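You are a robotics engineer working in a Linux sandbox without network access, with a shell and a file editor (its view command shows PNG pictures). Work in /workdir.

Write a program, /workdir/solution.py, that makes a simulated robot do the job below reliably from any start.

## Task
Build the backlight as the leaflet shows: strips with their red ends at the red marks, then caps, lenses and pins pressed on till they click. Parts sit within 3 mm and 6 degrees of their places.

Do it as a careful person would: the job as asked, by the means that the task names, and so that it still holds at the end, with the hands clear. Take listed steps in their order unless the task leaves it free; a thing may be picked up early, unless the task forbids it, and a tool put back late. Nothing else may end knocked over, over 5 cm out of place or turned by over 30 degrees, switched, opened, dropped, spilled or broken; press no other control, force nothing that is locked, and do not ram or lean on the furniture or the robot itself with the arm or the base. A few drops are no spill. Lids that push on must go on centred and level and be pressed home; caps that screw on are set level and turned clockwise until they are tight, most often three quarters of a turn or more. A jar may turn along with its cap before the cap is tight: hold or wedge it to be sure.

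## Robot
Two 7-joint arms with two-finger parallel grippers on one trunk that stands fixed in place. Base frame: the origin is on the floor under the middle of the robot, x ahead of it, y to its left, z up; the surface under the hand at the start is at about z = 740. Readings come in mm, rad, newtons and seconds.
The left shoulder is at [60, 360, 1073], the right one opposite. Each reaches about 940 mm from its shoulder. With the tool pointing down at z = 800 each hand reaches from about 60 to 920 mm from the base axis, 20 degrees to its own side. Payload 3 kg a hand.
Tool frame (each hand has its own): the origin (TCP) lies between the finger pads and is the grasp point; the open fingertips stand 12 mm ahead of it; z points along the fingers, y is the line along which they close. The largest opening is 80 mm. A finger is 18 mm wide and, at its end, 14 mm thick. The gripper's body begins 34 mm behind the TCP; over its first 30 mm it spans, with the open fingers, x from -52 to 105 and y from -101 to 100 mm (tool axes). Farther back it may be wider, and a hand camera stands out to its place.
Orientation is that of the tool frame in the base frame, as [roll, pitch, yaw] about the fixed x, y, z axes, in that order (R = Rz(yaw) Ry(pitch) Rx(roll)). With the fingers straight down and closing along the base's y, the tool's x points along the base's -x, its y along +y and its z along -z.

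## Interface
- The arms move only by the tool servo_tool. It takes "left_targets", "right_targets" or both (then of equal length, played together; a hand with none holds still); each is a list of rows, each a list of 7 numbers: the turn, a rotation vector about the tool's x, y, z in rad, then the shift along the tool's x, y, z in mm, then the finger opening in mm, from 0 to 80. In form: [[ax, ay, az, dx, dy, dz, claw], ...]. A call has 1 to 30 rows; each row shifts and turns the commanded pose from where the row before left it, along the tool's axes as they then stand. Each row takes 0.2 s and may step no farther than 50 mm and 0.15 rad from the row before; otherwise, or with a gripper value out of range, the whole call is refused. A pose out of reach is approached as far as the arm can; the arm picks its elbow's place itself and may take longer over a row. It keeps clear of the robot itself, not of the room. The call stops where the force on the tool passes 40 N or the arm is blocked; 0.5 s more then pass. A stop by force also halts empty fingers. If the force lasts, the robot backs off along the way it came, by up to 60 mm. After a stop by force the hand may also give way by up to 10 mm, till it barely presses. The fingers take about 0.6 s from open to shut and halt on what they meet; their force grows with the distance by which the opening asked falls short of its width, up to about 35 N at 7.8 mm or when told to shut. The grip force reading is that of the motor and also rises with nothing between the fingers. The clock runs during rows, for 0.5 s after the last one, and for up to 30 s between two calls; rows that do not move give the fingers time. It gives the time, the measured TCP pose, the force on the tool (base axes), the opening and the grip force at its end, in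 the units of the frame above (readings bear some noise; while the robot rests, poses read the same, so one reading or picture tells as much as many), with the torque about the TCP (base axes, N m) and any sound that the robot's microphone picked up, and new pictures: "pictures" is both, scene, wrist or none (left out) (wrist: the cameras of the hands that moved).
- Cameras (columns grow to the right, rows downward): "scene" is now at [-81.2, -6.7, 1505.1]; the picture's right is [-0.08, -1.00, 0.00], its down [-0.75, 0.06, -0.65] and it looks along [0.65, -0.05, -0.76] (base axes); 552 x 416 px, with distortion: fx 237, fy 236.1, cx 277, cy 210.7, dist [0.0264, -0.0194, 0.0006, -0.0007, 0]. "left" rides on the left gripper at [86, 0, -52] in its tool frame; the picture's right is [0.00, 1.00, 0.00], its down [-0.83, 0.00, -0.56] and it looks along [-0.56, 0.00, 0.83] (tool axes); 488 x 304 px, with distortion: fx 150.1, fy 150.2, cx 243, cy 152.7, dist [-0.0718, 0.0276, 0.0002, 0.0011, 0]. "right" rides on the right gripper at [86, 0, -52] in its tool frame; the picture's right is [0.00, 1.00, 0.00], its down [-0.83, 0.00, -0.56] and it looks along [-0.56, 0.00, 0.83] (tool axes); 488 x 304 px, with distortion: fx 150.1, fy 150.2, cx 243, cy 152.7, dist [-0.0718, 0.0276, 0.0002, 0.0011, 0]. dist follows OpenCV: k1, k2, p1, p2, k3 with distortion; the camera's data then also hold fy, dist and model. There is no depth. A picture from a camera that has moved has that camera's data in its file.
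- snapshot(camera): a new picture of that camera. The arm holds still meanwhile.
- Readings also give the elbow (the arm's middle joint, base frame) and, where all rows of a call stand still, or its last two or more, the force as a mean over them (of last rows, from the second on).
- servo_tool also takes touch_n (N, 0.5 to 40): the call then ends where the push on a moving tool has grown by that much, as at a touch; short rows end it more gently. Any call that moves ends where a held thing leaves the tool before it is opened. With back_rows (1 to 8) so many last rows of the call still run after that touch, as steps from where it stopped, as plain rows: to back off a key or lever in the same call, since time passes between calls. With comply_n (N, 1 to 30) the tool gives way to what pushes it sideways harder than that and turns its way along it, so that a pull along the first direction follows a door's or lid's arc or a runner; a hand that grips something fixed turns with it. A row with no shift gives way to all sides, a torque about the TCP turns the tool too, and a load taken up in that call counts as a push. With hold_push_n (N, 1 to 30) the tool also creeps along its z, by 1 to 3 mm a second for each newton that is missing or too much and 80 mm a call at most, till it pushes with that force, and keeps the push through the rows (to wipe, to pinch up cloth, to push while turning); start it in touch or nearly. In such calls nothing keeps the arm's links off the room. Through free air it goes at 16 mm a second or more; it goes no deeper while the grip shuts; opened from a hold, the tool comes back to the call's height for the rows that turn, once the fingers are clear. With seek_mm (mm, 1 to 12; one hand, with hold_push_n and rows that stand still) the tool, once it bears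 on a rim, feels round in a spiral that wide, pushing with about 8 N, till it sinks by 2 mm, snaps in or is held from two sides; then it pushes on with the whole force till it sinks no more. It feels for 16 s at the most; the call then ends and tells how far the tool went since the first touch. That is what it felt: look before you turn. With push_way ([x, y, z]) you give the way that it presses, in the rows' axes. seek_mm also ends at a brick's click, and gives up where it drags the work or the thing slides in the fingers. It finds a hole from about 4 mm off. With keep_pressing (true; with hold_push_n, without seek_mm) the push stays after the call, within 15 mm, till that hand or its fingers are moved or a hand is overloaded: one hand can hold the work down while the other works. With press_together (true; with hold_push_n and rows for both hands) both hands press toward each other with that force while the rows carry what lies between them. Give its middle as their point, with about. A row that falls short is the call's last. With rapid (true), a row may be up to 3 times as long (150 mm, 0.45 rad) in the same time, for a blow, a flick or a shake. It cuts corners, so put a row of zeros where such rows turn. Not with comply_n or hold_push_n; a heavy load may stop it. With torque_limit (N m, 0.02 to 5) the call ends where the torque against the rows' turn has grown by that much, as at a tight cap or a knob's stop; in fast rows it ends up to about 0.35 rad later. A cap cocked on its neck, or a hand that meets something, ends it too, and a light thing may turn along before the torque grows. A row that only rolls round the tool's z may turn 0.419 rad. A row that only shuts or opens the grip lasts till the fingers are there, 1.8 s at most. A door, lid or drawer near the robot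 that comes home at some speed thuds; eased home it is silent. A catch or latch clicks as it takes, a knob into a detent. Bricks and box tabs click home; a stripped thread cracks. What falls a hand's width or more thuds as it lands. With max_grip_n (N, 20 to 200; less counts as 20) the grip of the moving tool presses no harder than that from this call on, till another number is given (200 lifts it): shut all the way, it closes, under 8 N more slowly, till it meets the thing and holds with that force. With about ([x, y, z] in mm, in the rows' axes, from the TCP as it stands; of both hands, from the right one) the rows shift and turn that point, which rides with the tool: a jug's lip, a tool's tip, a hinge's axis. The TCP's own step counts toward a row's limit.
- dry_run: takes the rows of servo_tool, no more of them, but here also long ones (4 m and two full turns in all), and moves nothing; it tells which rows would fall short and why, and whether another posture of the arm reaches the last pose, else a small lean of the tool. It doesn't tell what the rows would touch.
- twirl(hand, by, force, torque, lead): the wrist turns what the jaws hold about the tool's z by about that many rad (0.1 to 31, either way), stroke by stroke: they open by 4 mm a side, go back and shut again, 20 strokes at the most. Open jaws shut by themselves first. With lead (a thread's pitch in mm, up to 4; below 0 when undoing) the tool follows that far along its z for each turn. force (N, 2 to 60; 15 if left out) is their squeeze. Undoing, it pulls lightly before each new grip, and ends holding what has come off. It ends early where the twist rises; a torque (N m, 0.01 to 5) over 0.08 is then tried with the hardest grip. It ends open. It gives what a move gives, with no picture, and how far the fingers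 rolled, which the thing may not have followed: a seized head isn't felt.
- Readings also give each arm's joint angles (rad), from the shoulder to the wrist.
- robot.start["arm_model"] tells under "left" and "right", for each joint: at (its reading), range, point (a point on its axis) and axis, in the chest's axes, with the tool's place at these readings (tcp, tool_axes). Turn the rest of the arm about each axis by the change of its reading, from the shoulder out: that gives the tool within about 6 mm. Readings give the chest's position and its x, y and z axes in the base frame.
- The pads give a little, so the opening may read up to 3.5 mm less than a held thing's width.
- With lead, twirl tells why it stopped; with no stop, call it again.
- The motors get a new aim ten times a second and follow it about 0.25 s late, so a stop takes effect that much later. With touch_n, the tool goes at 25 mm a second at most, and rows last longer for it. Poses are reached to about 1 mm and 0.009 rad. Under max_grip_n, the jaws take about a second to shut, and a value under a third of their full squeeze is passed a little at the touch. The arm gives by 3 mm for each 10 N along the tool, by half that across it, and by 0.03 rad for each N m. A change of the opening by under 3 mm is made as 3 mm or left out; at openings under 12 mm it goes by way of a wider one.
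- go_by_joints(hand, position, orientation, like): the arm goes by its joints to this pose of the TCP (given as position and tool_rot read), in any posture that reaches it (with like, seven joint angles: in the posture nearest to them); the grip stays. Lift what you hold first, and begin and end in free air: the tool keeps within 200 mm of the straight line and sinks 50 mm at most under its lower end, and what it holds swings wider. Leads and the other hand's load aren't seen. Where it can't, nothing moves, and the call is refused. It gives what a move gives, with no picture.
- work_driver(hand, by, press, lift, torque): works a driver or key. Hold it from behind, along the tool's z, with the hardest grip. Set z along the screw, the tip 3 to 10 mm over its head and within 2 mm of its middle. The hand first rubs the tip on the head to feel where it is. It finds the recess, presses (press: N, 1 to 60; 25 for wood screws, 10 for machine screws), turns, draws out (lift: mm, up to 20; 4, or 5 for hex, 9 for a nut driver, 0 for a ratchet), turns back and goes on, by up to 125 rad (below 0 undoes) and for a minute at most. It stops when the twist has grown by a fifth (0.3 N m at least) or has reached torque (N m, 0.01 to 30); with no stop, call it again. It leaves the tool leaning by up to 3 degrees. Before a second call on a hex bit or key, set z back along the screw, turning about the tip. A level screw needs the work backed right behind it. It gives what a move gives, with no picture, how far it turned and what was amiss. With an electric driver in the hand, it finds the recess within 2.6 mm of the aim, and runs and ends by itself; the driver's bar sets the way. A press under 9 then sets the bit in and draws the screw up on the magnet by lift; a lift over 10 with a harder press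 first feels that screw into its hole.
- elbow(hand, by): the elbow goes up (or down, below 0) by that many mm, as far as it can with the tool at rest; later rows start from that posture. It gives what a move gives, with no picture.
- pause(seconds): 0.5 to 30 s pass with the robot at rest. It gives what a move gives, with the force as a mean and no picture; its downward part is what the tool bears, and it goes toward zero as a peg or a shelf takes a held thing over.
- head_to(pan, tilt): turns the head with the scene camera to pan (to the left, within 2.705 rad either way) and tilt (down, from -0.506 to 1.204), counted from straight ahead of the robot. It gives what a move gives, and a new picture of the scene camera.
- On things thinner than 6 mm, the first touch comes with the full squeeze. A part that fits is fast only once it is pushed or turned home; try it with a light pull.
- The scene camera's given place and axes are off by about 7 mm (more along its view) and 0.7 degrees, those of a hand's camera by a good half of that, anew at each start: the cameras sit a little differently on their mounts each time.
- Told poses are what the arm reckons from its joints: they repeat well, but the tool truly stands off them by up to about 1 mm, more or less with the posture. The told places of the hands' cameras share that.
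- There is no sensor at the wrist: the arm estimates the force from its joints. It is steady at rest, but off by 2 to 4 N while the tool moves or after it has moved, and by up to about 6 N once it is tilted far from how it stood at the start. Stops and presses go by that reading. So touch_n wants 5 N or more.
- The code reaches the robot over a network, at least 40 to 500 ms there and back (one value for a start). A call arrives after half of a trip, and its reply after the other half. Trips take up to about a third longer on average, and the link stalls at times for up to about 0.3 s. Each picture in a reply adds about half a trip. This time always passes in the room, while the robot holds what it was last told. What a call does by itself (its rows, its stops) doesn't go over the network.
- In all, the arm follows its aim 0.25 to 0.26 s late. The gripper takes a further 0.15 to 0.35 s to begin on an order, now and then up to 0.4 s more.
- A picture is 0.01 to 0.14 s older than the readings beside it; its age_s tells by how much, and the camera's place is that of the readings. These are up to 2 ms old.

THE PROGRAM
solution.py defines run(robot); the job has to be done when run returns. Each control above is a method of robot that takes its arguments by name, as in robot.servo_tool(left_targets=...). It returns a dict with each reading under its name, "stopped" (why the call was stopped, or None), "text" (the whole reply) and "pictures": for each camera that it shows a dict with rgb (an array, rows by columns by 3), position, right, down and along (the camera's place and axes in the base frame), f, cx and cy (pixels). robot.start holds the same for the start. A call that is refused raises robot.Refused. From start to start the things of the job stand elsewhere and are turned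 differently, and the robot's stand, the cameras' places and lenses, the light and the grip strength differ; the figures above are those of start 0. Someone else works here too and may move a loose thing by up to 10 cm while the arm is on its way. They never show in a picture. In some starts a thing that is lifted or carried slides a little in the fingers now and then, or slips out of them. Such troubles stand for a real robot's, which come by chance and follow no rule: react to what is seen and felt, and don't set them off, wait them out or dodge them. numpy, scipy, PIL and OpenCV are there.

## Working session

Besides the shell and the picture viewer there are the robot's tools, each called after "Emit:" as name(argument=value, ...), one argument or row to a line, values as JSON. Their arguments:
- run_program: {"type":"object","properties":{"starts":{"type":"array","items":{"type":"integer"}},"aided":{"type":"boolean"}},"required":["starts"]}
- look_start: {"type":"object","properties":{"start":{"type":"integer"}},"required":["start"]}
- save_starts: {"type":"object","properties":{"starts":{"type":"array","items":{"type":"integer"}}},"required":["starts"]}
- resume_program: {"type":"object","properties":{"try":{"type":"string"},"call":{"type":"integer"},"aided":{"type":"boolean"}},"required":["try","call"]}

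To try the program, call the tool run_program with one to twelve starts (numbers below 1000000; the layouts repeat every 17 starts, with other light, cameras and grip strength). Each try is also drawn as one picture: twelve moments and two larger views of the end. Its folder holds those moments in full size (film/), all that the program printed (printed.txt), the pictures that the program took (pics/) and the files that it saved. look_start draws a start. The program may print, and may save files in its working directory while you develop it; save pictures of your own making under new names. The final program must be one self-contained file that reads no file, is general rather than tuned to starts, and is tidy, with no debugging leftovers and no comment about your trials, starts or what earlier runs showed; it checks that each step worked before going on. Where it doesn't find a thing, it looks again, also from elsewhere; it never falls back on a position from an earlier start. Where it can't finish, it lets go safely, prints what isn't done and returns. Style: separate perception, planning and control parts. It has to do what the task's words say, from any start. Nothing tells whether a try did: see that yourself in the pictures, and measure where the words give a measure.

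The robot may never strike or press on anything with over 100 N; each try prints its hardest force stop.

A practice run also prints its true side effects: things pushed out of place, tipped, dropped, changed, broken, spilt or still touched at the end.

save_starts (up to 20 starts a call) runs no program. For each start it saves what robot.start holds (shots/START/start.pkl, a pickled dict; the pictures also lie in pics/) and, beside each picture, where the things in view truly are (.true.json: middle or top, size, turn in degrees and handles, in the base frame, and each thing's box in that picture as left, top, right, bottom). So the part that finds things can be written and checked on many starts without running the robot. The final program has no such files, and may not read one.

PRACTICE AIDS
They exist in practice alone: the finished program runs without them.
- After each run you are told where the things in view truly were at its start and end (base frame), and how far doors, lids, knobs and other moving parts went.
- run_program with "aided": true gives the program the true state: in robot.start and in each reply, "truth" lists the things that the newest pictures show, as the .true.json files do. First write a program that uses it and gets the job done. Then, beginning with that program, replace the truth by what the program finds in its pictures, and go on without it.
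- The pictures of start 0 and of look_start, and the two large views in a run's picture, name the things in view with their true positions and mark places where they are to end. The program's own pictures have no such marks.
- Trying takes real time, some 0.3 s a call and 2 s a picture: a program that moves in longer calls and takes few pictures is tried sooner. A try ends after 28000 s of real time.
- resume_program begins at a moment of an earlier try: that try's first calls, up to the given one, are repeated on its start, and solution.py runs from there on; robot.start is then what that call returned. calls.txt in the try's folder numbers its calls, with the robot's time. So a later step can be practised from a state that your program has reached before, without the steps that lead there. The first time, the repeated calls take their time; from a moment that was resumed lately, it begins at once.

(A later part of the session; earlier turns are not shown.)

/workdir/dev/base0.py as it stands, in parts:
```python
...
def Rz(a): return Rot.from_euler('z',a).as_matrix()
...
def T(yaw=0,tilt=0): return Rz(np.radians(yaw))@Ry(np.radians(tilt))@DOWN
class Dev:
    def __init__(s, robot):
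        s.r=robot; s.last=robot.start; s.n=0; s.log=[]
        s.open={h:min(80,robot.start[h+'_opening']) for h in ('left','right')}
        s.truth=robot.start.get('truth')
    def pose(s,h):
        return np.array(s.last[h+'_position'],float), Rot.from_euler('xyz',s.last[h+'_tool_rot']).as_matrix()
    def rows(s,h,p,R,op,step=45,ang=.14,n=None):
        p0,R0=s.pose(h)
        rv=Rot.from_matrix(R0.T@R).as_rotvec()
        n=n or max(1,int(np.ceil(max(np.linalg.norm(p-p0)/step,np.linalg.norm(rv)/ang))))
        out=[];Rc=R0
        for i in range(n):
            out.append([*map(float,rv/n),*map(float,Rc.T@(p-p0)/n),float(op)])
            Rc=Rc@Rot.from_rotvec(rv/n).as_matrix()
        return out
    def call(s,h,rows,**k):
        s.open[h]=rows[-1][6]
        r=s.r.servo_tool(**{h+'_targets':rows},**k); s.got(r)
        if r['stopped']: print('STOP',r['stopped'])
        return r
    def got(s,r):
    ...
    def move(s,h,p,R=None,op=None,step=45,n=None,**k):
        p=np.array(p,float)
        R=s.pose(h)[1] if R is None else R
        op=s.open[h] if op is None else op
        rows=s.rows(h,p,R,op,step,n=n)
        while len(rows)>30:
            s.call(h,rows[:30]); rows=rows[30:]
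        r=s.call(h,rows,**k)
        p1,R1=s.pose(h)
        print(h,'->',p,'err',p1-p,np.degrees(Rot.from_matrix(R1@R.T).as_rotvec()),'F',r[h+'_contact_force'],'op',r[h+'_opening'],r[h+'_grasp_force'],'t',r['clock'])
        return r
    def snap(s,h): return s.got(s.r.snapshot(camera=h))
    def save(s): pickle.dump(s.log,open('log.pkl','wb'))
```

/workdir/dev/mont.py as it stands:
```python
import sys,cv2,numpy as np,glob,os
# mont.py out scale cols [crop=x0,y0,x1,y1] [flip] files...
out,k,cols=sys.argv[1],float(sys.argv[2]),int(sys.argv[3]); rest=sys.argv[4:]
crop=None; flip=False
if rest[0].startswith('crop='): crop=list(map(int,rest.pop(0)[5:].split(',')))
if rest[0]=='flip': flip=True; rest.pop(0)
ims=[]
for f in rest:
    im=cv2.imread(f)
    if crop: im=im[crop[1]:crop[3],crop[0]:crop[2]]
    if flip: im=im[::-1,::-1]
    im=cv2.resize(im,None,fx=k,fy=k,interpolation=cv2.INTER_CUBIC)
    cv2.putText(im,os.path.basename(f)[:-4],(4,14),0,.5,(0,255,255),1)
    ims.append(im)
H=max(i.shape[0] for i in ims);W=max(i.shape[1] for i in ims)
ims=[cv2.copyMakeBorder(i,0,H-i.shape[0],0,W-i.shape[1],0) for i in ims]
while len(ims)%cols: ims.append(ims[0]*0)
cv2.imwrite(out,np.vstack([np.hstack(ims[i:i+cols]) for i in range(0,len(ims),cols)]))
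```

View /workdir/v/a.png

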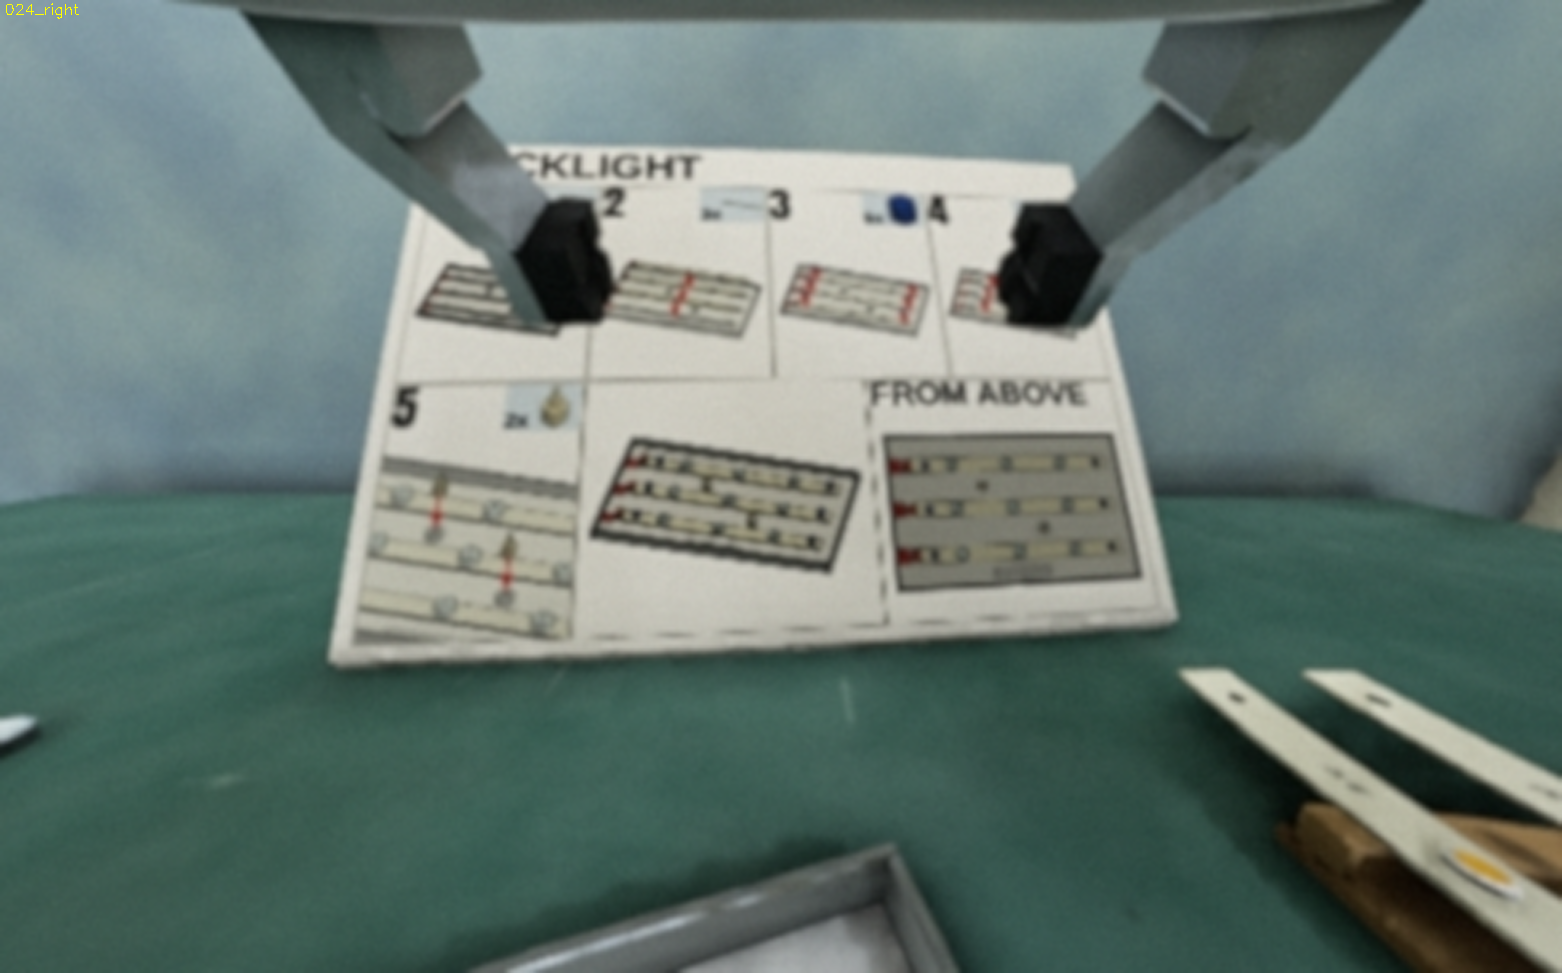

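View /workdir/v/b.png

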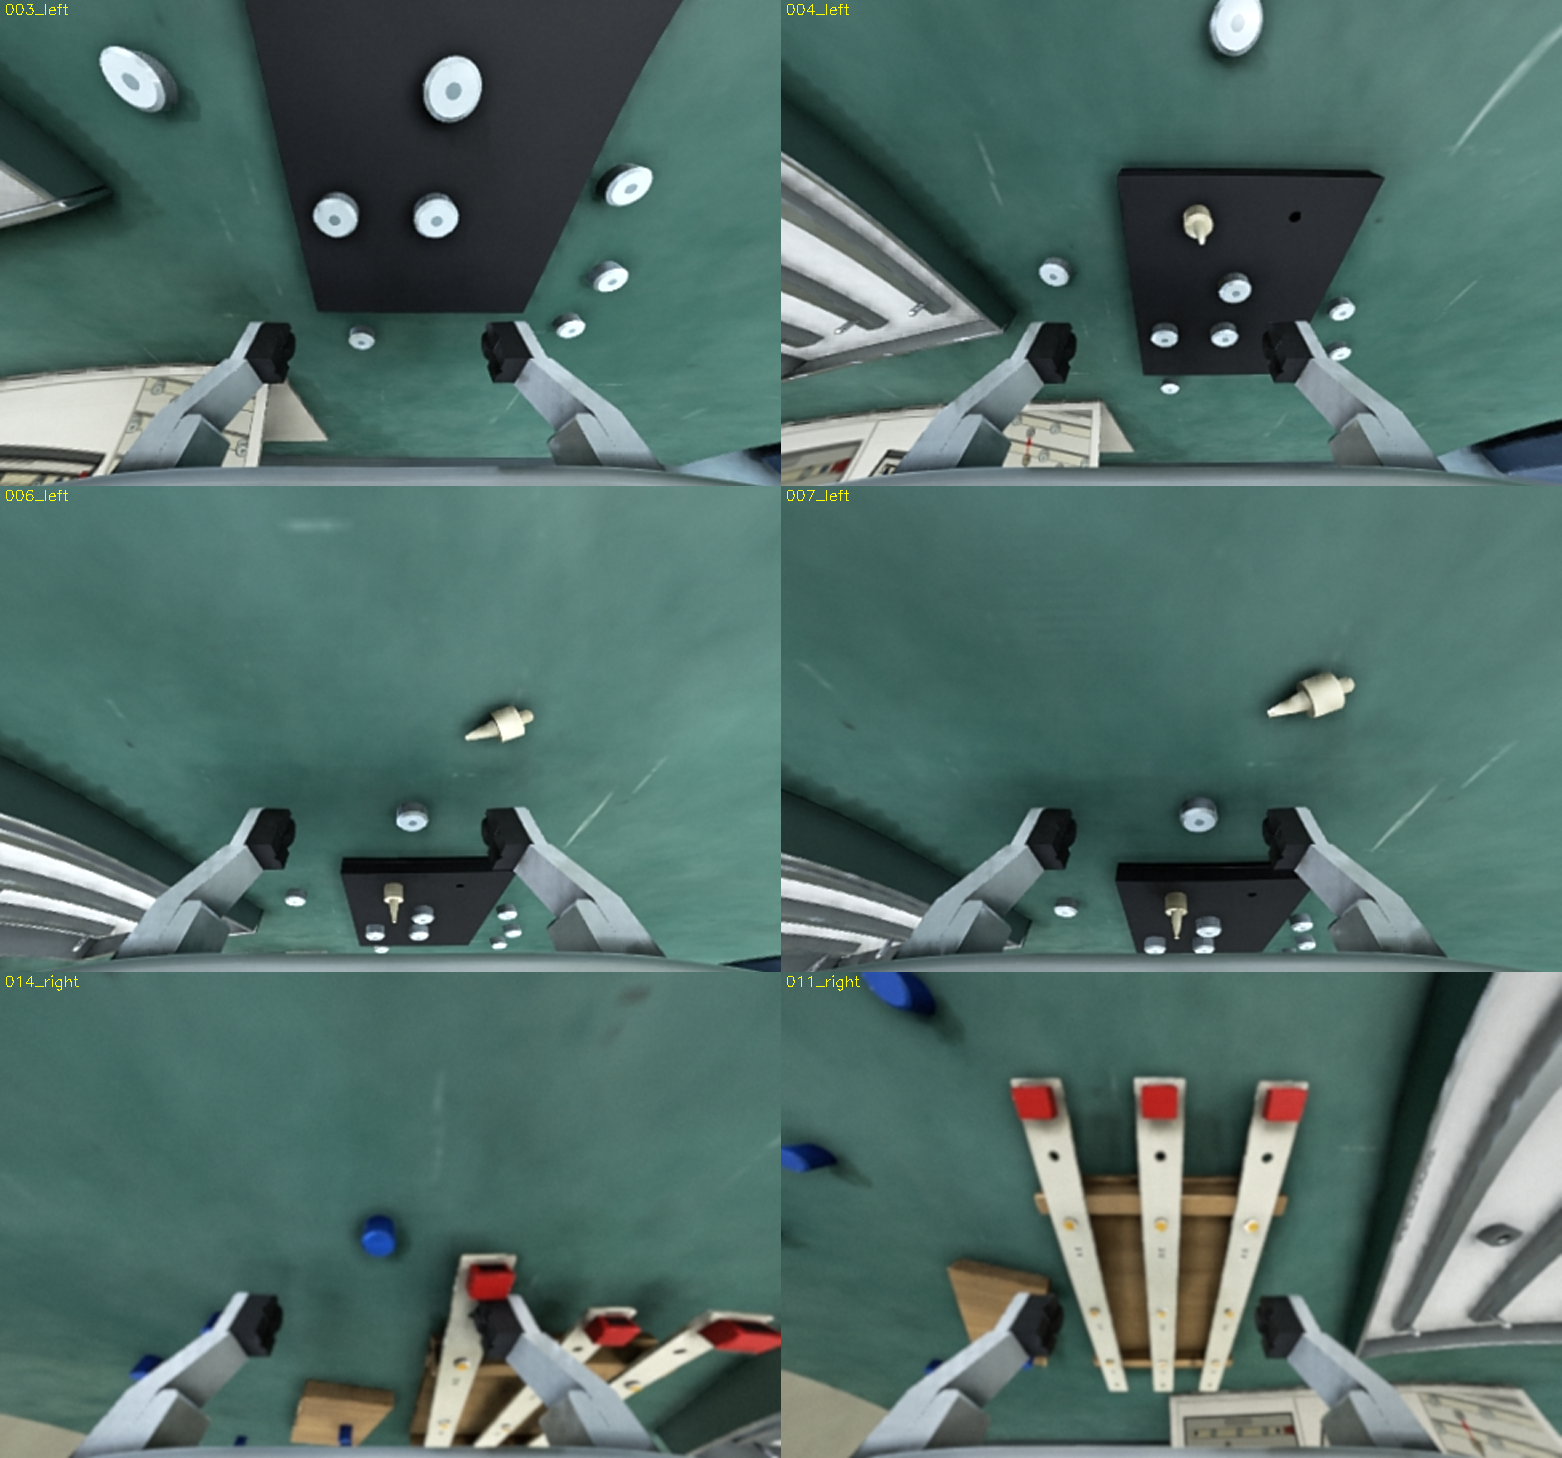

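View /workdir/v/c.png

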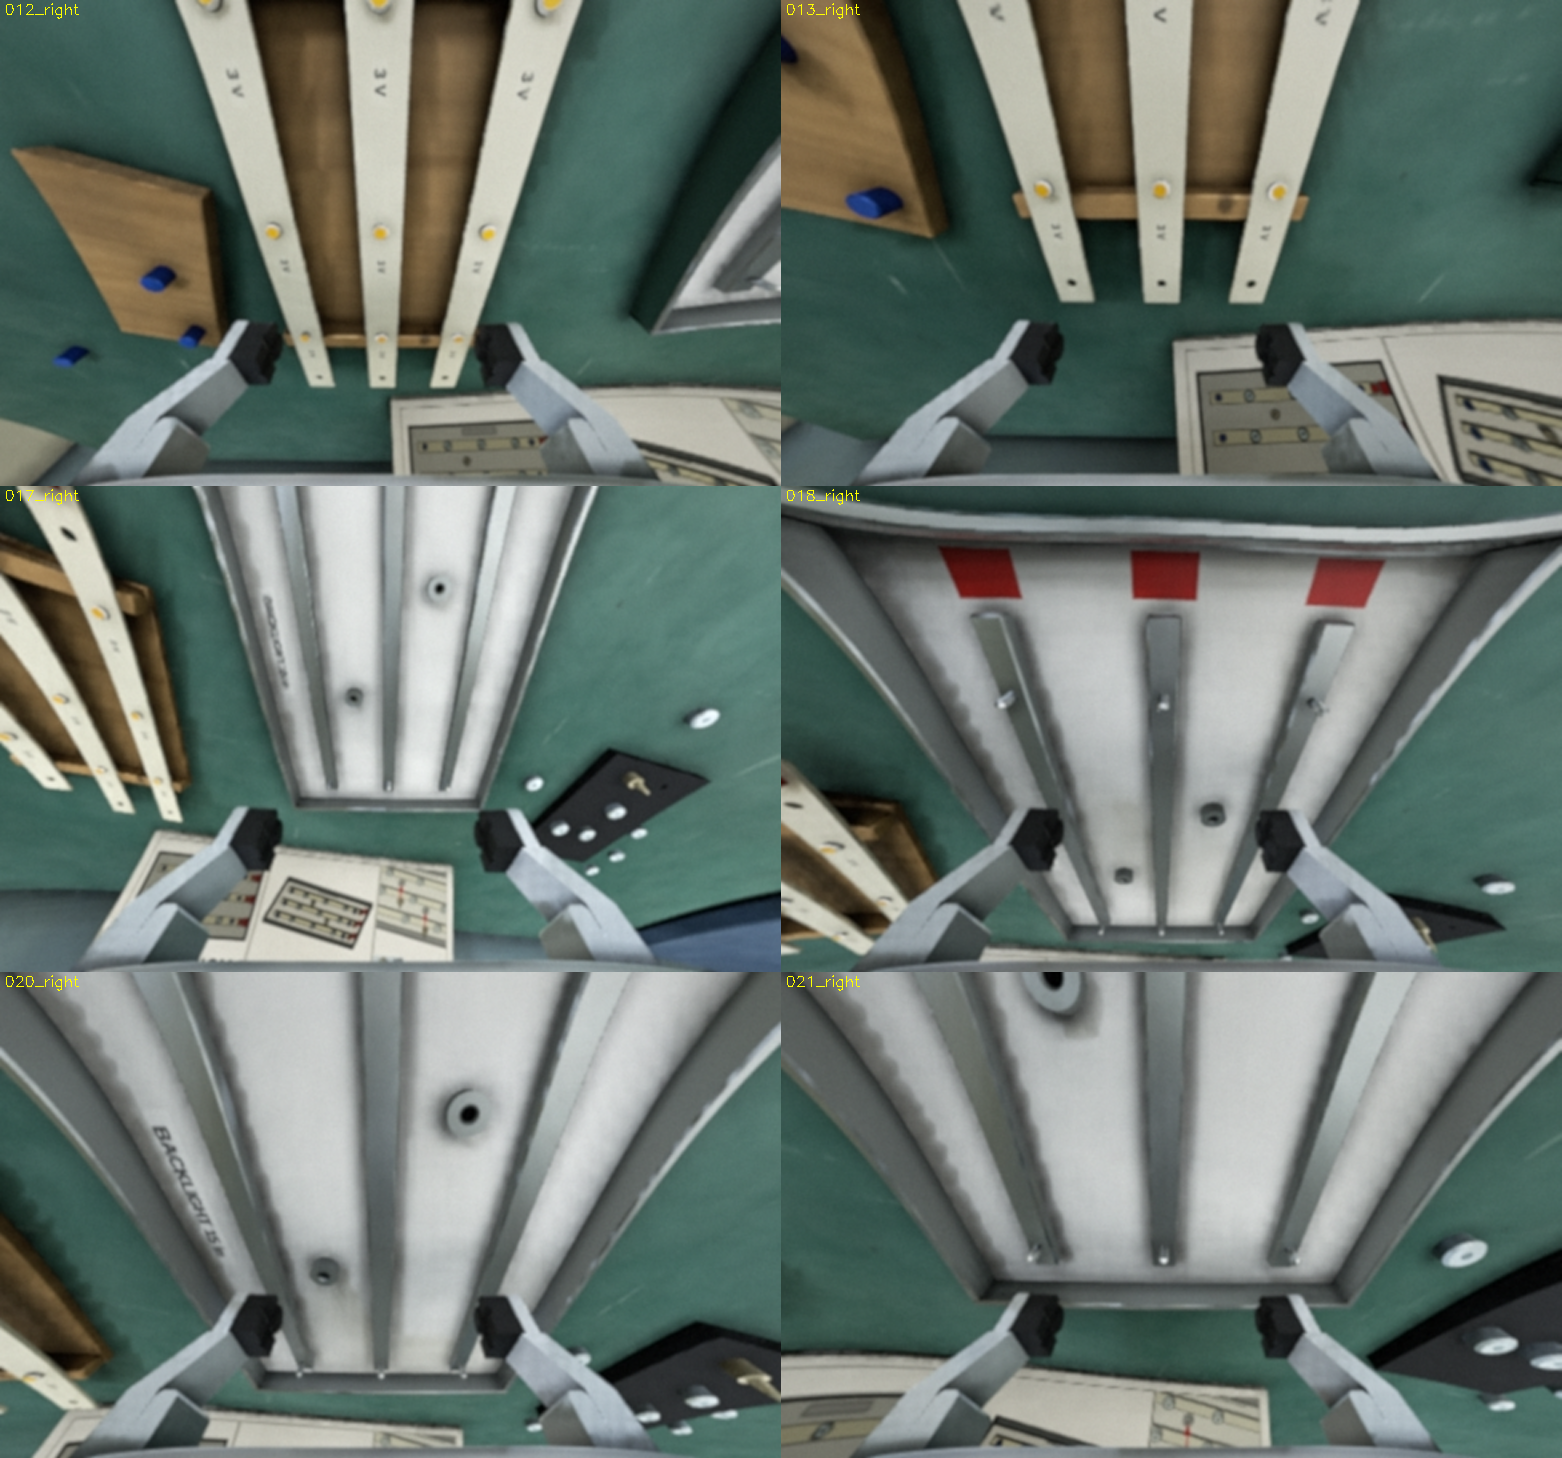

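View /workdir/runs/004_start0/film.png

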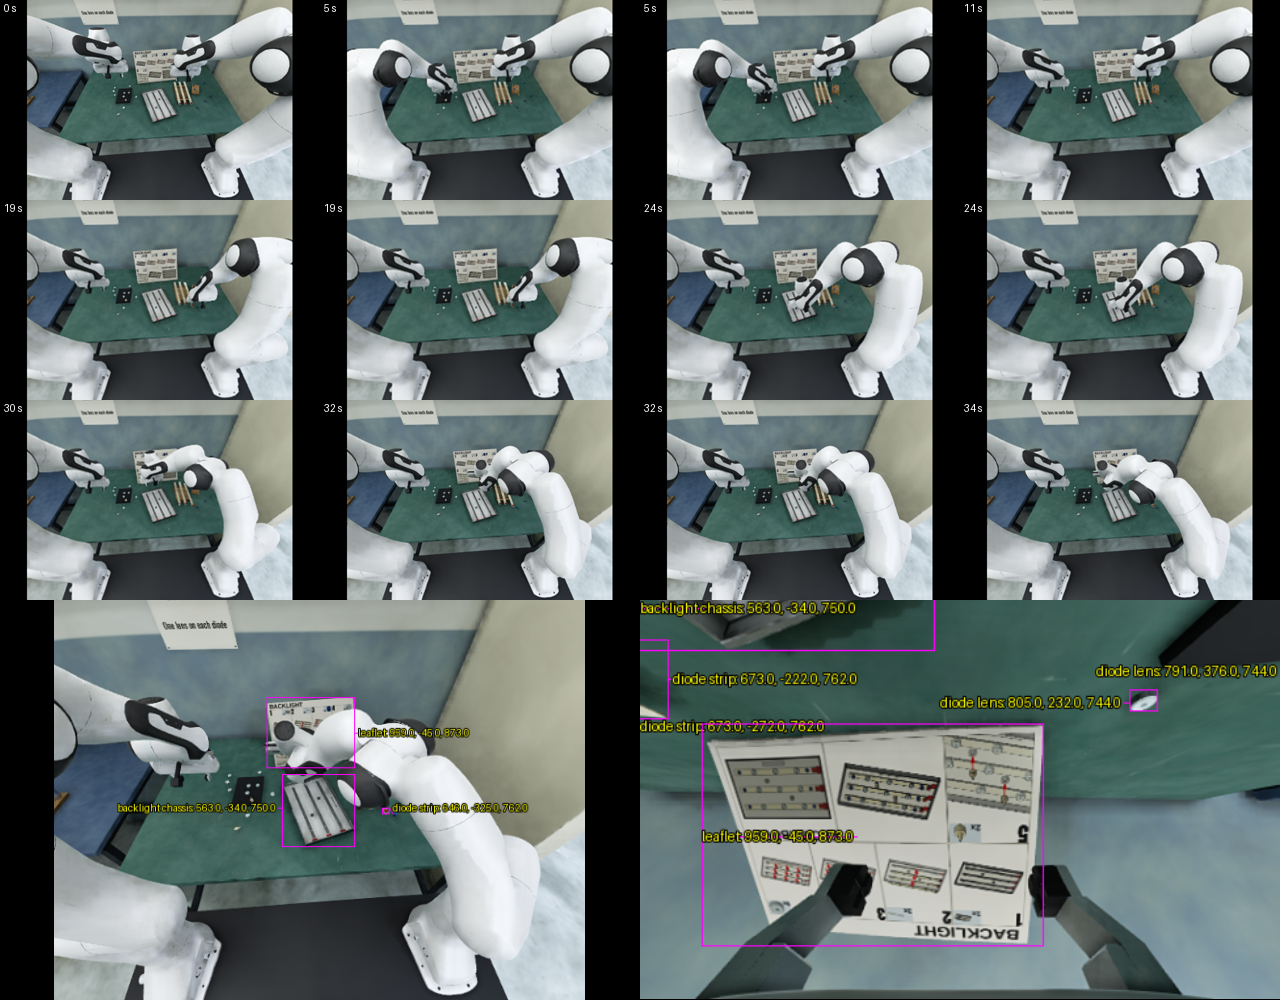

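```bash
cd /workdir; python3 -c "
import cv2,numpy as np
for s in range(17):
    o=[]
    for c in ('left','right'):
        g=cv2.imread(f'shots/{s}/pics/000_{c}.png').astype(np.float32).mean(2)
        a=cv2.GaussianBlur(g,(0,0),.7); b=cv2.GaussianBlur(g,(0,0),2.5)
        ga=np.hypot(cv2.Sobel(a,-1,1,0),cv2.Sobel(a,-1,0,1)); gb=np.hypot(cv2.Sobel(b,-1,1,0),cv2.Sobel(b,-1,0,1))
        o+=[round(float(np.percentile(ga,99)/np.percentile(gb,99)),2), round(float(g.mean()))]
    print(s,o)
"
python3 - <<'EOF'
import re
s=open('/workdir/dev/base0.py').read()
s=s.replace("        s.truth=robot.start.get('truth')\n","        s.truth=robot.start.get('truth'); s.cmd={h:s.pose(h) for h in ('left','right')}\n")
s=s.replace("        p0,R0=s.pose(h)\n        rv=","        p0,R0=s.cmd[h]\n        rv=")
s=s.replace("        if r['stopped']: print('STOP',r['stopped'])\n","""        p,R=s.cmd[h]
        for w in rows: p=p+R@np.array(w[3:6]); R=R@Rot.from_rotvec(w[:3]).as_matrix()
        s.cmd[h]=(p,R)
        if r['stopped'] or 'hold_push_n' in k or 'comply_n' in k:
            print('STOP',r['stopped'],'|',[l for l in r['text'].split('\\n') if not l.startswith(('left_','right_','chest','head','clock'))]); s.cmd[h]=s.pose(h)
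""")
s=s.replace("R=s.pose(h)[1] if R is None else R","R=s.cmd[h][1] if R is None else R")
open('/workdir/dev/base0.py','w').write(s)
EOF
```

```text
0 [2.29, 123, 1.96, 120]
1 [2.18, 108, 2.45, 109]
2 [2.44, 97, 2.32, 105]
3 [2.34, 99, 2.41, 100]
4 [2.18, 107, 1.93, 123]
5 [2.61, 102, 2.33, 104]
6 [2.36, 102, 2.45, 111]
7 [2.18, 115, 2.13, 117]
8 [2.25, 98, 2.15, 103]
9 [2.11, 114, 2.07, 125]
10 [2.45, 102, 2.39, 103]
11 [2.1, 102, 2.37, 107]
12 [2.57, 110, 2.3, 106]
13 [2.24, 105, 2.38, 126]
14 [2.35, 104, 2.46, 97]
15 [1.99, 107, 2.14, 116]
16 [1.93, 109, 2.08, 124]
```

```bash
cd /workdir; cat > dev/e2.py <<'EOF'
def run(robot):
    d=Dev(robot)
    W=dict(pictures='wrist')
    def look(h,target,yaw,tilt,dist,**k):
        R=T(yaw,tilt); cam=np.array(target,float)-R@np.array([-.56,0,.83])*dist
        return d.move(h,cam-R@np.array([86,0,-52.]),R,**W,**k)
    C=np.array([607,89,0.]); Q=Rz(np.radians(-87))
    ch=lambda x,y,z: C+Q@np.array([x,y,z],float)
    # chassis
    look('left',ch(0,0,745),0,10,230)
    look('left',ch(-110,0,750),0,0,130)
    look('left',ch(-110,0,750),-45,0,125)
    look('left',ch(-110,0,750),-87,0,125)
    look('left',ch(-110,-60,750),0,-25,110)
    look('left',ch(-30,30,750),0,0,110)
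    look('left',ch(50,-30,750),0,0,110)
    look('left',ch(130,0,750),0,0,130)
    look('left',ch(130,0,750),-60,0,125)
    look('left',ch(130,-60,750),0,-25,110)
    d.move('left',[600,200,900],T(0,0))
    d.move('left',[700,461,850],T(0,0))
    d.move('left',[745,461,765],T(0,0),**W)
    d.move('left',[691,461,765],T(0,0),**W)
    d.move('left',[691,461,860],T(0,0))
    d.move('left',[522,376,860],T(0,0),**W)
    d.move('left',[575,376,770],T(0,0),**W)
    d.move('left',[522,376,765],T(0,0),**W)
    d.move('left',[522,376,860],T(0,0))
    pins=[t for t in d.truth if 'pin' in t['name']]; print(pins)
    d.move('left',[500,300,880],T(0,0),**W)
    pins=[t for t in d.truth if 'pin' in t['name']]; print(pins)
    if pins:
        p=np.array(pins[0]['centre'])
        d.move('left',p+[0,0,100],T(0,0))
        d.move('left',p+[65,0,15],T(0,0),**W)
        d.move('left',p+[20,0,15],T(80,0),**W)
        d.move('left',p+[20,0,115],T(80,0))
    # strips
    look('right',[560,-172,760],0,0,130)
    look('right',[680,-172,760],0,0,130)
    look('right',[780,-172,760],0,0,130)
    look('right',[780,-172,760],60,0,130)
    look('right',[560,-172,760],60,0,130)
    look('right',[673,-172,760],90,15,200)
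    d.move('right',[523,-375,860],T(0,0))
    d.move('right',[560,-375,785],T(0,0),**W)
    d.move('right',[480,-375,785],T(0,0))
    d.move('right',[500,-420,765],T(60,0),**W)
    d.move('right',[500,-420,900],T(0,0))
    # fine steps
    p=np.array([500,-300,900.])
    d.move('right',p,T(0,0))
    for i in range(4): d.move('right',p)
    for i in range(1,8): d.move('right',p+[.3*i,0,0])
    for i in range(1,6): d.move('right',p+[2.1,.3*i,0])
    # gripper shape
    d.move('right',[520,-80,920],T(0,0),op=13)
    Rl=T(-90,-56)
    d.move('left',[520,200,920],T(-90,-30))
    look('left',[520,-80,930],-90,-56,220)
    d.move('right',[520,-80,920],T(90,0),op=13); d.snap('left')
    d.move('right',[520,-50,920],T(90,0),op=40); d.snap('left')
    d.move('right',[520,-50,920],T(90,0),op=0); d.snap('left'); d.snap('right')
    d.save()
EOF
cat dev/base0.py dev/e2.py > solution.py
```

```text
(no output)
```

Emit:
run_program(
  starts=[3],
  aided=true,
)

```text
start 3: the program ran to its end; ended at 84 s after 58 calls; force stops 0; side effects: none; picture: runs/005_start3/film.png
truly, at the start (base frame, mm): backlight chassis middle [607.0, 89.0, 750.0], turned -87.0 degrees; diode strip middle [673.0, -122.0, 762.0], turned 0.0 degrees; diode strip middle [673.0, -172.0, 762.0], turned 0.0 degrees; diode strip middle [673.0, -222.0, 762.0], turned 0.0 degrees; retaining cap middle [612.0, -320.0, 757.0], turned 69.0 degrees; retaining cap middle [570.0, -339.0, 757.0], turned 123.0 degrees; retaining cap middle [702.0, -288.0, 745.0], turned 49.0 degrees; retaining cap middle [523.0, -375.0, 745.0], turned 45.0 degrees; diode lens middle [800.0, 455.0, 744.0], turned 155.0 degrees; diode lens middle [747.0, 370.0, 756.0], turned -90.0 degrees; diode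 lens middle [781.0, 237.0, 744.0], turned 87.0 degrees; diode lens middle [691.0, 461.0, 744.0], turned 90.0 degrees; diode lens middle [701.0, 370.0, 756.0], turned -90.0 degrees; diode lens middle [701.0, 328.0, 756.0], turned -90.0 degrees; diode lens middle [522.0, 376.0, 744.0], turned 33.0 degrees; diode lens middle [642.0, 376.0, 756.0], turned 31.0 degrees
truly, at the end (base frame, mm): backlight chassis middle [607.0, 89.0, 750.0], turned -87.0 degrees; diode strip middle [673.0, -122.0, 762.0], turned 0.0 degrees; diode strip middle [673.0, -172.0, 762.0], turned 0.0 degrees; diode strip middle [673.0, -222.0, 762.0], turned 0.0 degrees; retaining cap middle [866.0, -263.0, 745.0], turned 63.0 degrees; diode lens middle [781.0, 237.0, 744.0], turned 87.0 degrees; diode lens middle [701.0, 370.0, 756.0], turned -90.0 degrees; diode lens middle [701.0, 328.0, 756.0], turned -90.0 degrees; strip rest middle [673.0, -172.0, 749.0], turned -90.0 degrees; cap board middle [558.0, -328.0, 746.0], turned -102.0 degrees; lens holder middle [678.0, 370.0, 746.0], turned -90.0 degrees
2, -0.3, -0.4] op 80.0 0.2 t 56.0
right -> [ 500. -300.  900.] err [ 0.4 -1.   0.4] [ 0.03 -0.11  0.03] F [0.4, -1.8, 0.1] op 80.0 0.1 t 58.0
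right -> [ 500. -300.  900.] err [0.5 0.1 0.4] [ 0.03 -0.11  0.03] F [0.7, -2.1, 0.1] op 80.0 0.1 t 59.5
right -> [ 500. -300.  900.] err [0.5 0.1 0.3] [ 0.03 -0.11  0.03] F [0.7, -2.1, 0.0] op 80.0 0.0 t 60.3
right -> [ 500. -300.  900.] err [0.5 0.  0.4] [ 0.03 -0.11  0.03] F [0.7, -2.1, 0.0] op 80.0 0.1 t 61.1
right -> [ 500. -300.  900.] err [0.5 0.1 0.3] [ 0.03 -0.11  0.03] F [0.6, -2.1, 0.1] op 80.0 0.1 t 61.9
right -> [ 500.3 -300.   900. ] err [0.2 0.1 0.4] [ 0.03 -0.11  0.03] F [0.6, -2.1, 0.1] op 80.0 0.2 t 62.7
right -> [ 500.6 -300.   900. ] err [-0.1  0.   0.3] [ 0.03 -0.11  0.03] F [0.7, -2.1, 0.0] op 80.0 0.1 t 63.5
right -> [ 500.9 -300.   900. ] err [-0.4  0.   0.4] [ 0.03 -0.11  0.03] F [0.7, -2.2, 0.0] op 80.0 0.1 t 64.3
right -> [ 501.2 -300.   900. ] err [0.4 0.2 0.4] [ 0.03 -0.11  0.03] F [0.2, -1.7, 0.2] op 80.0 0.1 t 65.1
right -> [ 501.5 -300.   900. ] err [0.  0.2 0.4] [ 0.03 -0.11  0.03] F [0.1, -1.7, 0.2] op 80.0 0.0 t 65.9
right -> [ 501.8 -300.   900. ] err [-0.3  0.2  0.4] [ 0.03 -0.11  0.03] F [0.1, -1.7, 0.2] op 80.0 0.1 t 66.7
right -> [ 502.1 -300.   900. ] err [0.4 0.5 0.5] [ 0.03 -0.11  0.03] F [0.3, -1.4, 0.6] op 80.0 0.1 t 67.5
right -> [ 502.1 -299.7  900. ] err [0.4 0.2 0.5] [ 0.03 -0.11  0.03] F [0.3, -1.4, 0.6] op 80.0 0.1 t 68.2
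right -> [ 502.1 -299.4  900. ] err [ 0.4 -0.1  0.5] [ 0.03 -0.11  0.03] F [0.4, -1.4, 0.6] op 80.0 0.1 t 69.0
right -> [ 502.1 -299.1  900. ] err [0.5 0.5 0.5] [ 0.03 -0.11  0.03] F [0.6, -1.6, 0.7] op 80.0 0.1 t 69.8
right -> [ 502.1 -298.8  900. ] err [0.5 0.2 0.4] [ 0.03 -0.11  0.03] F [0.6, -1.6, 0.7] op 80.0 0.1 t 70.6
right -> [ 502.1 -298.5  900. ] err [ 0.5 -0.1  0.5] [ 0.03 -0.11  0.03] F [0.6, -1.6, 0.7] op 80.0 0.0 t 71.5
right -> [520. -80. 920.] err [-0.1  0.3  0.3] [-0.32 -0.    0.21] F [0.3, -0.9, -0.2] op 12.9 0.0 t 73.1
left -> [520. 200. 920.] err [0.3 0.4 0.9] [-0.08 -0.18 -0.11] F [0.0, 2.6, 0.8] op 80.0 0.0 t 76.1
left -> [520.    49.07 972.19] err [0.2  0.03 1.01] [ 0.08 -0.12  0.07] F [0.5, 0.0, 3.4] op 80.0 0.0 t 77.5
right -> [520. -80. 920.] err [0.4 0.3 0. ] [-0.11 -0.21  0.22] F [1.0, -0.9, 0.1] op 12.9 0.0 t 80.5
right -> [520. -50. 920.] err [-0.4  0.1  0.2] [-0.11 -0.09 -0.13] F [1.0, -0.7, 1.3] op 40.2 0.0 t 82.1
right -> [520. -50. 920.] err [-0.3  0.   0.2] [-0.   -0.21 -0.13] F [1.0, -0.6, 1.3] op 0.0 36.3 t 83.6
```

```bash
cd /workdir; ls runs/005*/pics/*.png | xargs -n1 basename | tr '\n' ' '; cut -c1-260 runs/005*/printed.txt | head -42 
```

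```text
000_left.png 000_right.png 000_scene.png 001_left.png 002_left.png 003_left.png 005_left.png 006_left.png 007_left.png 009_left.png 010_left.png 011_left.png 013_left.png 017_left.png 018_left.png 021_left.png 022_left.png 023_left.png 026_left.png 027_right.png 028_right.png 030_right.png 031_right.png 032_right.png 034_right.png 036_right.png 039_right.png 064_left.png 067_left.png 069_left.png 071_left.png 072_right.png left -> [588.97  89.   889.22] err [ 0.33 -0.6   0.48] [ 0.43 -0.09  0.13] F [0.2, 1.4, 1.6] op 80.0 0.2 t 2.2
left -> [614.44 198.85 805.9 ] err [-0.14  0.35  0.2 ] [-0.21  0.   -0.09] F [1.2, 1.2, 1.7] op 80.0 0.2 t 3.8
left -> [612.56 187.54 801.75] err [-0.46 -0.44  0.35] [ 0.23 -0.07 -0.41] F [1.7, -0.6, 0.4] op 80.0 0.1 t 5.6
left -> [602.08 182.87 801.75] err [-0.18  0.33  0.05] [-0.01  0.21  0.11] F [1.4, -1.9, -0.1] op 80.0 0.1 t 7.4
left -> [546.83 195.71 795.93] err [ 0.17  0.99 -0.13] [-0.19  0.13  0.23] F [1.4, 2.8, 2.7] op 80.0 0.0 t 10.4
left -> [659.79 120.53 789.3 ] err [-0.09 -0.23  0.6 ] [0.09 0.23 0.09] F [2.6, 1.8, 2.5] op 80.0 0.1 t 11.9
left -> [604.06  37.5  789.3 ] err [-0.56 -0.1   0.4 ] [ 0.03 -0.11  0.21] F [1.9, 2.5, 1.8] op 80.0 0.0 t 13.1
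left -> [627.   -40.82 805.9 ] err [-0.4   0.02  0.2 ] [-0.09 -0.    0.09] F [-0.4, 1.4, -0.8] op 80.0 0.0 t 15.3
left -> [621.8  -54.68 801.75] err [-0.2   0.78  0.45] [0.3  0.28 0.09] F [0.3, 2.6, -0.4] op 80.0 0.0 t 17.6
left -> [559.39 -43.96 795.93] err [ 0.41  0.16 -0.13] [ 0.02  0.08 -0.08] F [1.6, 0.8, 2.1] op 80.0 0.0 t 20.8
left -> [600. 200. 900.] err [-0.2 -1.1  0.3] [0.03 0.   0.21] F [1.0, 2.3, 1.0] op 80.0 0.2 t 23.4
left -> [700. 461. 850.] err [0.1 0.  0.3] [-0.21  0.06  0.09] F [0.2, 0.4, 3.0] op 80.0 0.0 t 25.4
left -> [745. 461. 765.] err [-0.2  0.3  1.5] [-0.03 -0.    0.21] F [3.3, 0.0, 0.3] op 80.0 0.1 t 27.3
left -> [691. 461. 765.] err [-0.4  0.7  0.7] [-0.03 -0.    0.21] F [2.3, -0.1, 1.6] op 80.0 0.0 t 29.1
left -> [691. 461. 860.] err [-1.2 -0.2 -0.4] [-0.03 -0.    0.21] F [1.4, -0.2, 0.0] op 80.0 0.0 t 30.4
left -> [522. 376. 860.] err [-1.1  0.  -0.2] [-0.03 -0.11  0.21] F [2.1, 1.1, -0.7] op 80.0 0.1 t 32.0
left -> [575. 376. 770.] err [-0.6 -0.1  1.1] [-0.03  0.11  0.21] F [2.8, 0.0, 1.5] op 80.0 0.0 t 33.2
left -> [522. 376. 765.] err [-0.7 -0.1  1. ] [-0.03 -0.11  0.21] F [2.3, 1.8, 0.8] op 80.0 0.1 t 34.2
left -> [522. 376. 860.] err [-0.3  0.6  1. ] [-0.03 -0.    0.21] F [1.8, 0.6, 1.4] op 80.0 0.0 t 35.5
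[]
left -> [500. 300. 880.] err [-1.2 -0.3  0.1] [0.09 0.   0.26] F [1.4, 0.9, -1.1] op 80.0 0.1 t 36.5
[]
right -> [ 573.2 -172.   815.9] err [ 0.2  0.4 -0.5] [0.03 0.11 0.03] F [-0.3, -0.3, 0.5] op 80.0 0.0 t 38.1
right -> [ 693.2 -172.   815.9] err [ 0.1 -0.2 -0.6] [-0.03  0.23 -0.03] F [0.0, -0.6, 0.6] op 80.0 0.0 t 39.4
right -> [ 793.2 -172.   815.9] err [ 0.3 -0.4  0. ] [-0.03  0.23 -0.03] F [-0.2, 1.1, 0.3] op 80.0 0.1 t 40.6
right -> [ 786.6  -160.57  815.9 ] err [ 0.3  -1.33 -0.9 ] [ 0.05 -0.14  0.02] F [1.2, 1.5, -0.1] op 80.0 0.0 t 42.9
right -> [ 566.6  -160.57  815.9 ] err [ 0.   -0.63  0.2 ] [ 0.12 -0.24  0.02] F [1.4, -0.4, -0.5] op 80.0 0.0 t 44.7
right -> [ 673.   -167.61  876.84] err [ 0.   -0.99 -0.74] [0.22 0.31 0.02] F [1.0, 0.3, -0.2] op 80.0 0.1 t 46.3
right -> [ 523. -375.  860.] err [-0.6  0.4  0.7] [-0.09 -0.29 -0.09] F [2.3, 0.9, -0.7] op 80.0 0.1 t 49.4
right -> [ 560. -375.  785.] err [0.2 0.  0.1] [-0.21 -0.11  0.21] F [0.0, 0.3, 1.3] op 80.0 0.1 t 50.5
right -> [ 480. -375.  785.] err [ 0.3 -0.4  0.1] [-0.21 -0.4   0.09] F [2.4, -0.4, 0.3] op 80.0 0.0 t 51.5
right -> [ 500. -420.  765.] err [0.9 0.2 0. ] [0.14 0.02 0.19] F [-0.1, 1.1, 0.6] op 80.0 0.0 t 53.7
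right -> [ 500. -420.  900.] err [0.5 0.1 0.4] [-0.03 -0.23 -0.21] F [1.2, -0.3, -0.4] op 80.0 0.2 t 56.0
right -> [ 500. -300.  900.] err [ 0.4 -1.   0.4] [ 0.03 -0.11  0.03] F [0.4, -1.8, 0.1] op 80.0 0.1 t 58.0
right -> [ 500. -300.  900.] err [0.5 0.1 0.4] [ 0.03 -0.11  0.03] F [0.7, -2.1, 0.1] op 80.0 0.1 t 59.5
right -> [ 500. -300.  900.] err [0.5 0.1 0.3] [ 0.03 -0.11  0.03] F [0.7, -2.1, 0.0] op 80.0 0.0 t 60.3
right -> [ 500. -300.  900.] err [0.5 0.  0.4] [ 0.03 -0.11  0.03] F [0.7, -2.1, 0.0] op 80.0 0.1 t 61.1
right -> [ 500. -300.  900.] err [0.5 0.1 0.3] [ 0.03 -0.11  0.03] F [0.6, -2.1, 0.1] op 80.0 0.1 t 61.9
right -> [ 500.3 -300.   900. ] err [0.2 0.1 0.4] [ 0.03 -0.11  0.03] F [0.6, -2.1, 0.1] op 80.0 0.2 t 62.7
right -> [ 500.6 -300.   900. ] err [-0.1  0.   0.3] [ 0.03 -0.11  0.03] F [0.7, -2.1, 0.0] op 80.0 0.1 t 63.5
right -> [ 500.9 -300.   900. ] err [-0.4  0.   0.4] [ 0.03 -0.11  0.03] F [0.7, -2.2, 0.0] op 80.0 0.1 t 64.3
right -> [ 501.2 -300.   900. ] err [0.4 0.2 0.4] [ 0.03 -0.11  0.03] F [0.2, -1.7, 0.2] op 80.0 0.1 t 65.1
```

```bash
cd /workdir; P=runs/005_start3/pics; python3 dev/mont.py v/a.png 1.6 2 $P/064_left.png $P/067_left.png $P/071_left.png $P/072_right.png;  python3 dev/mont.py v/b.png 1.6 2 $P/00[2567]_left.png $P/01[03]_left.png; python3 dev/mont.py v/c.png 3.2 3 crop=160,20,320,230 $P/01[78]_left.png $P/02[23]_left.png $P/03[69]_right.png
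```

```text
(no output)
```

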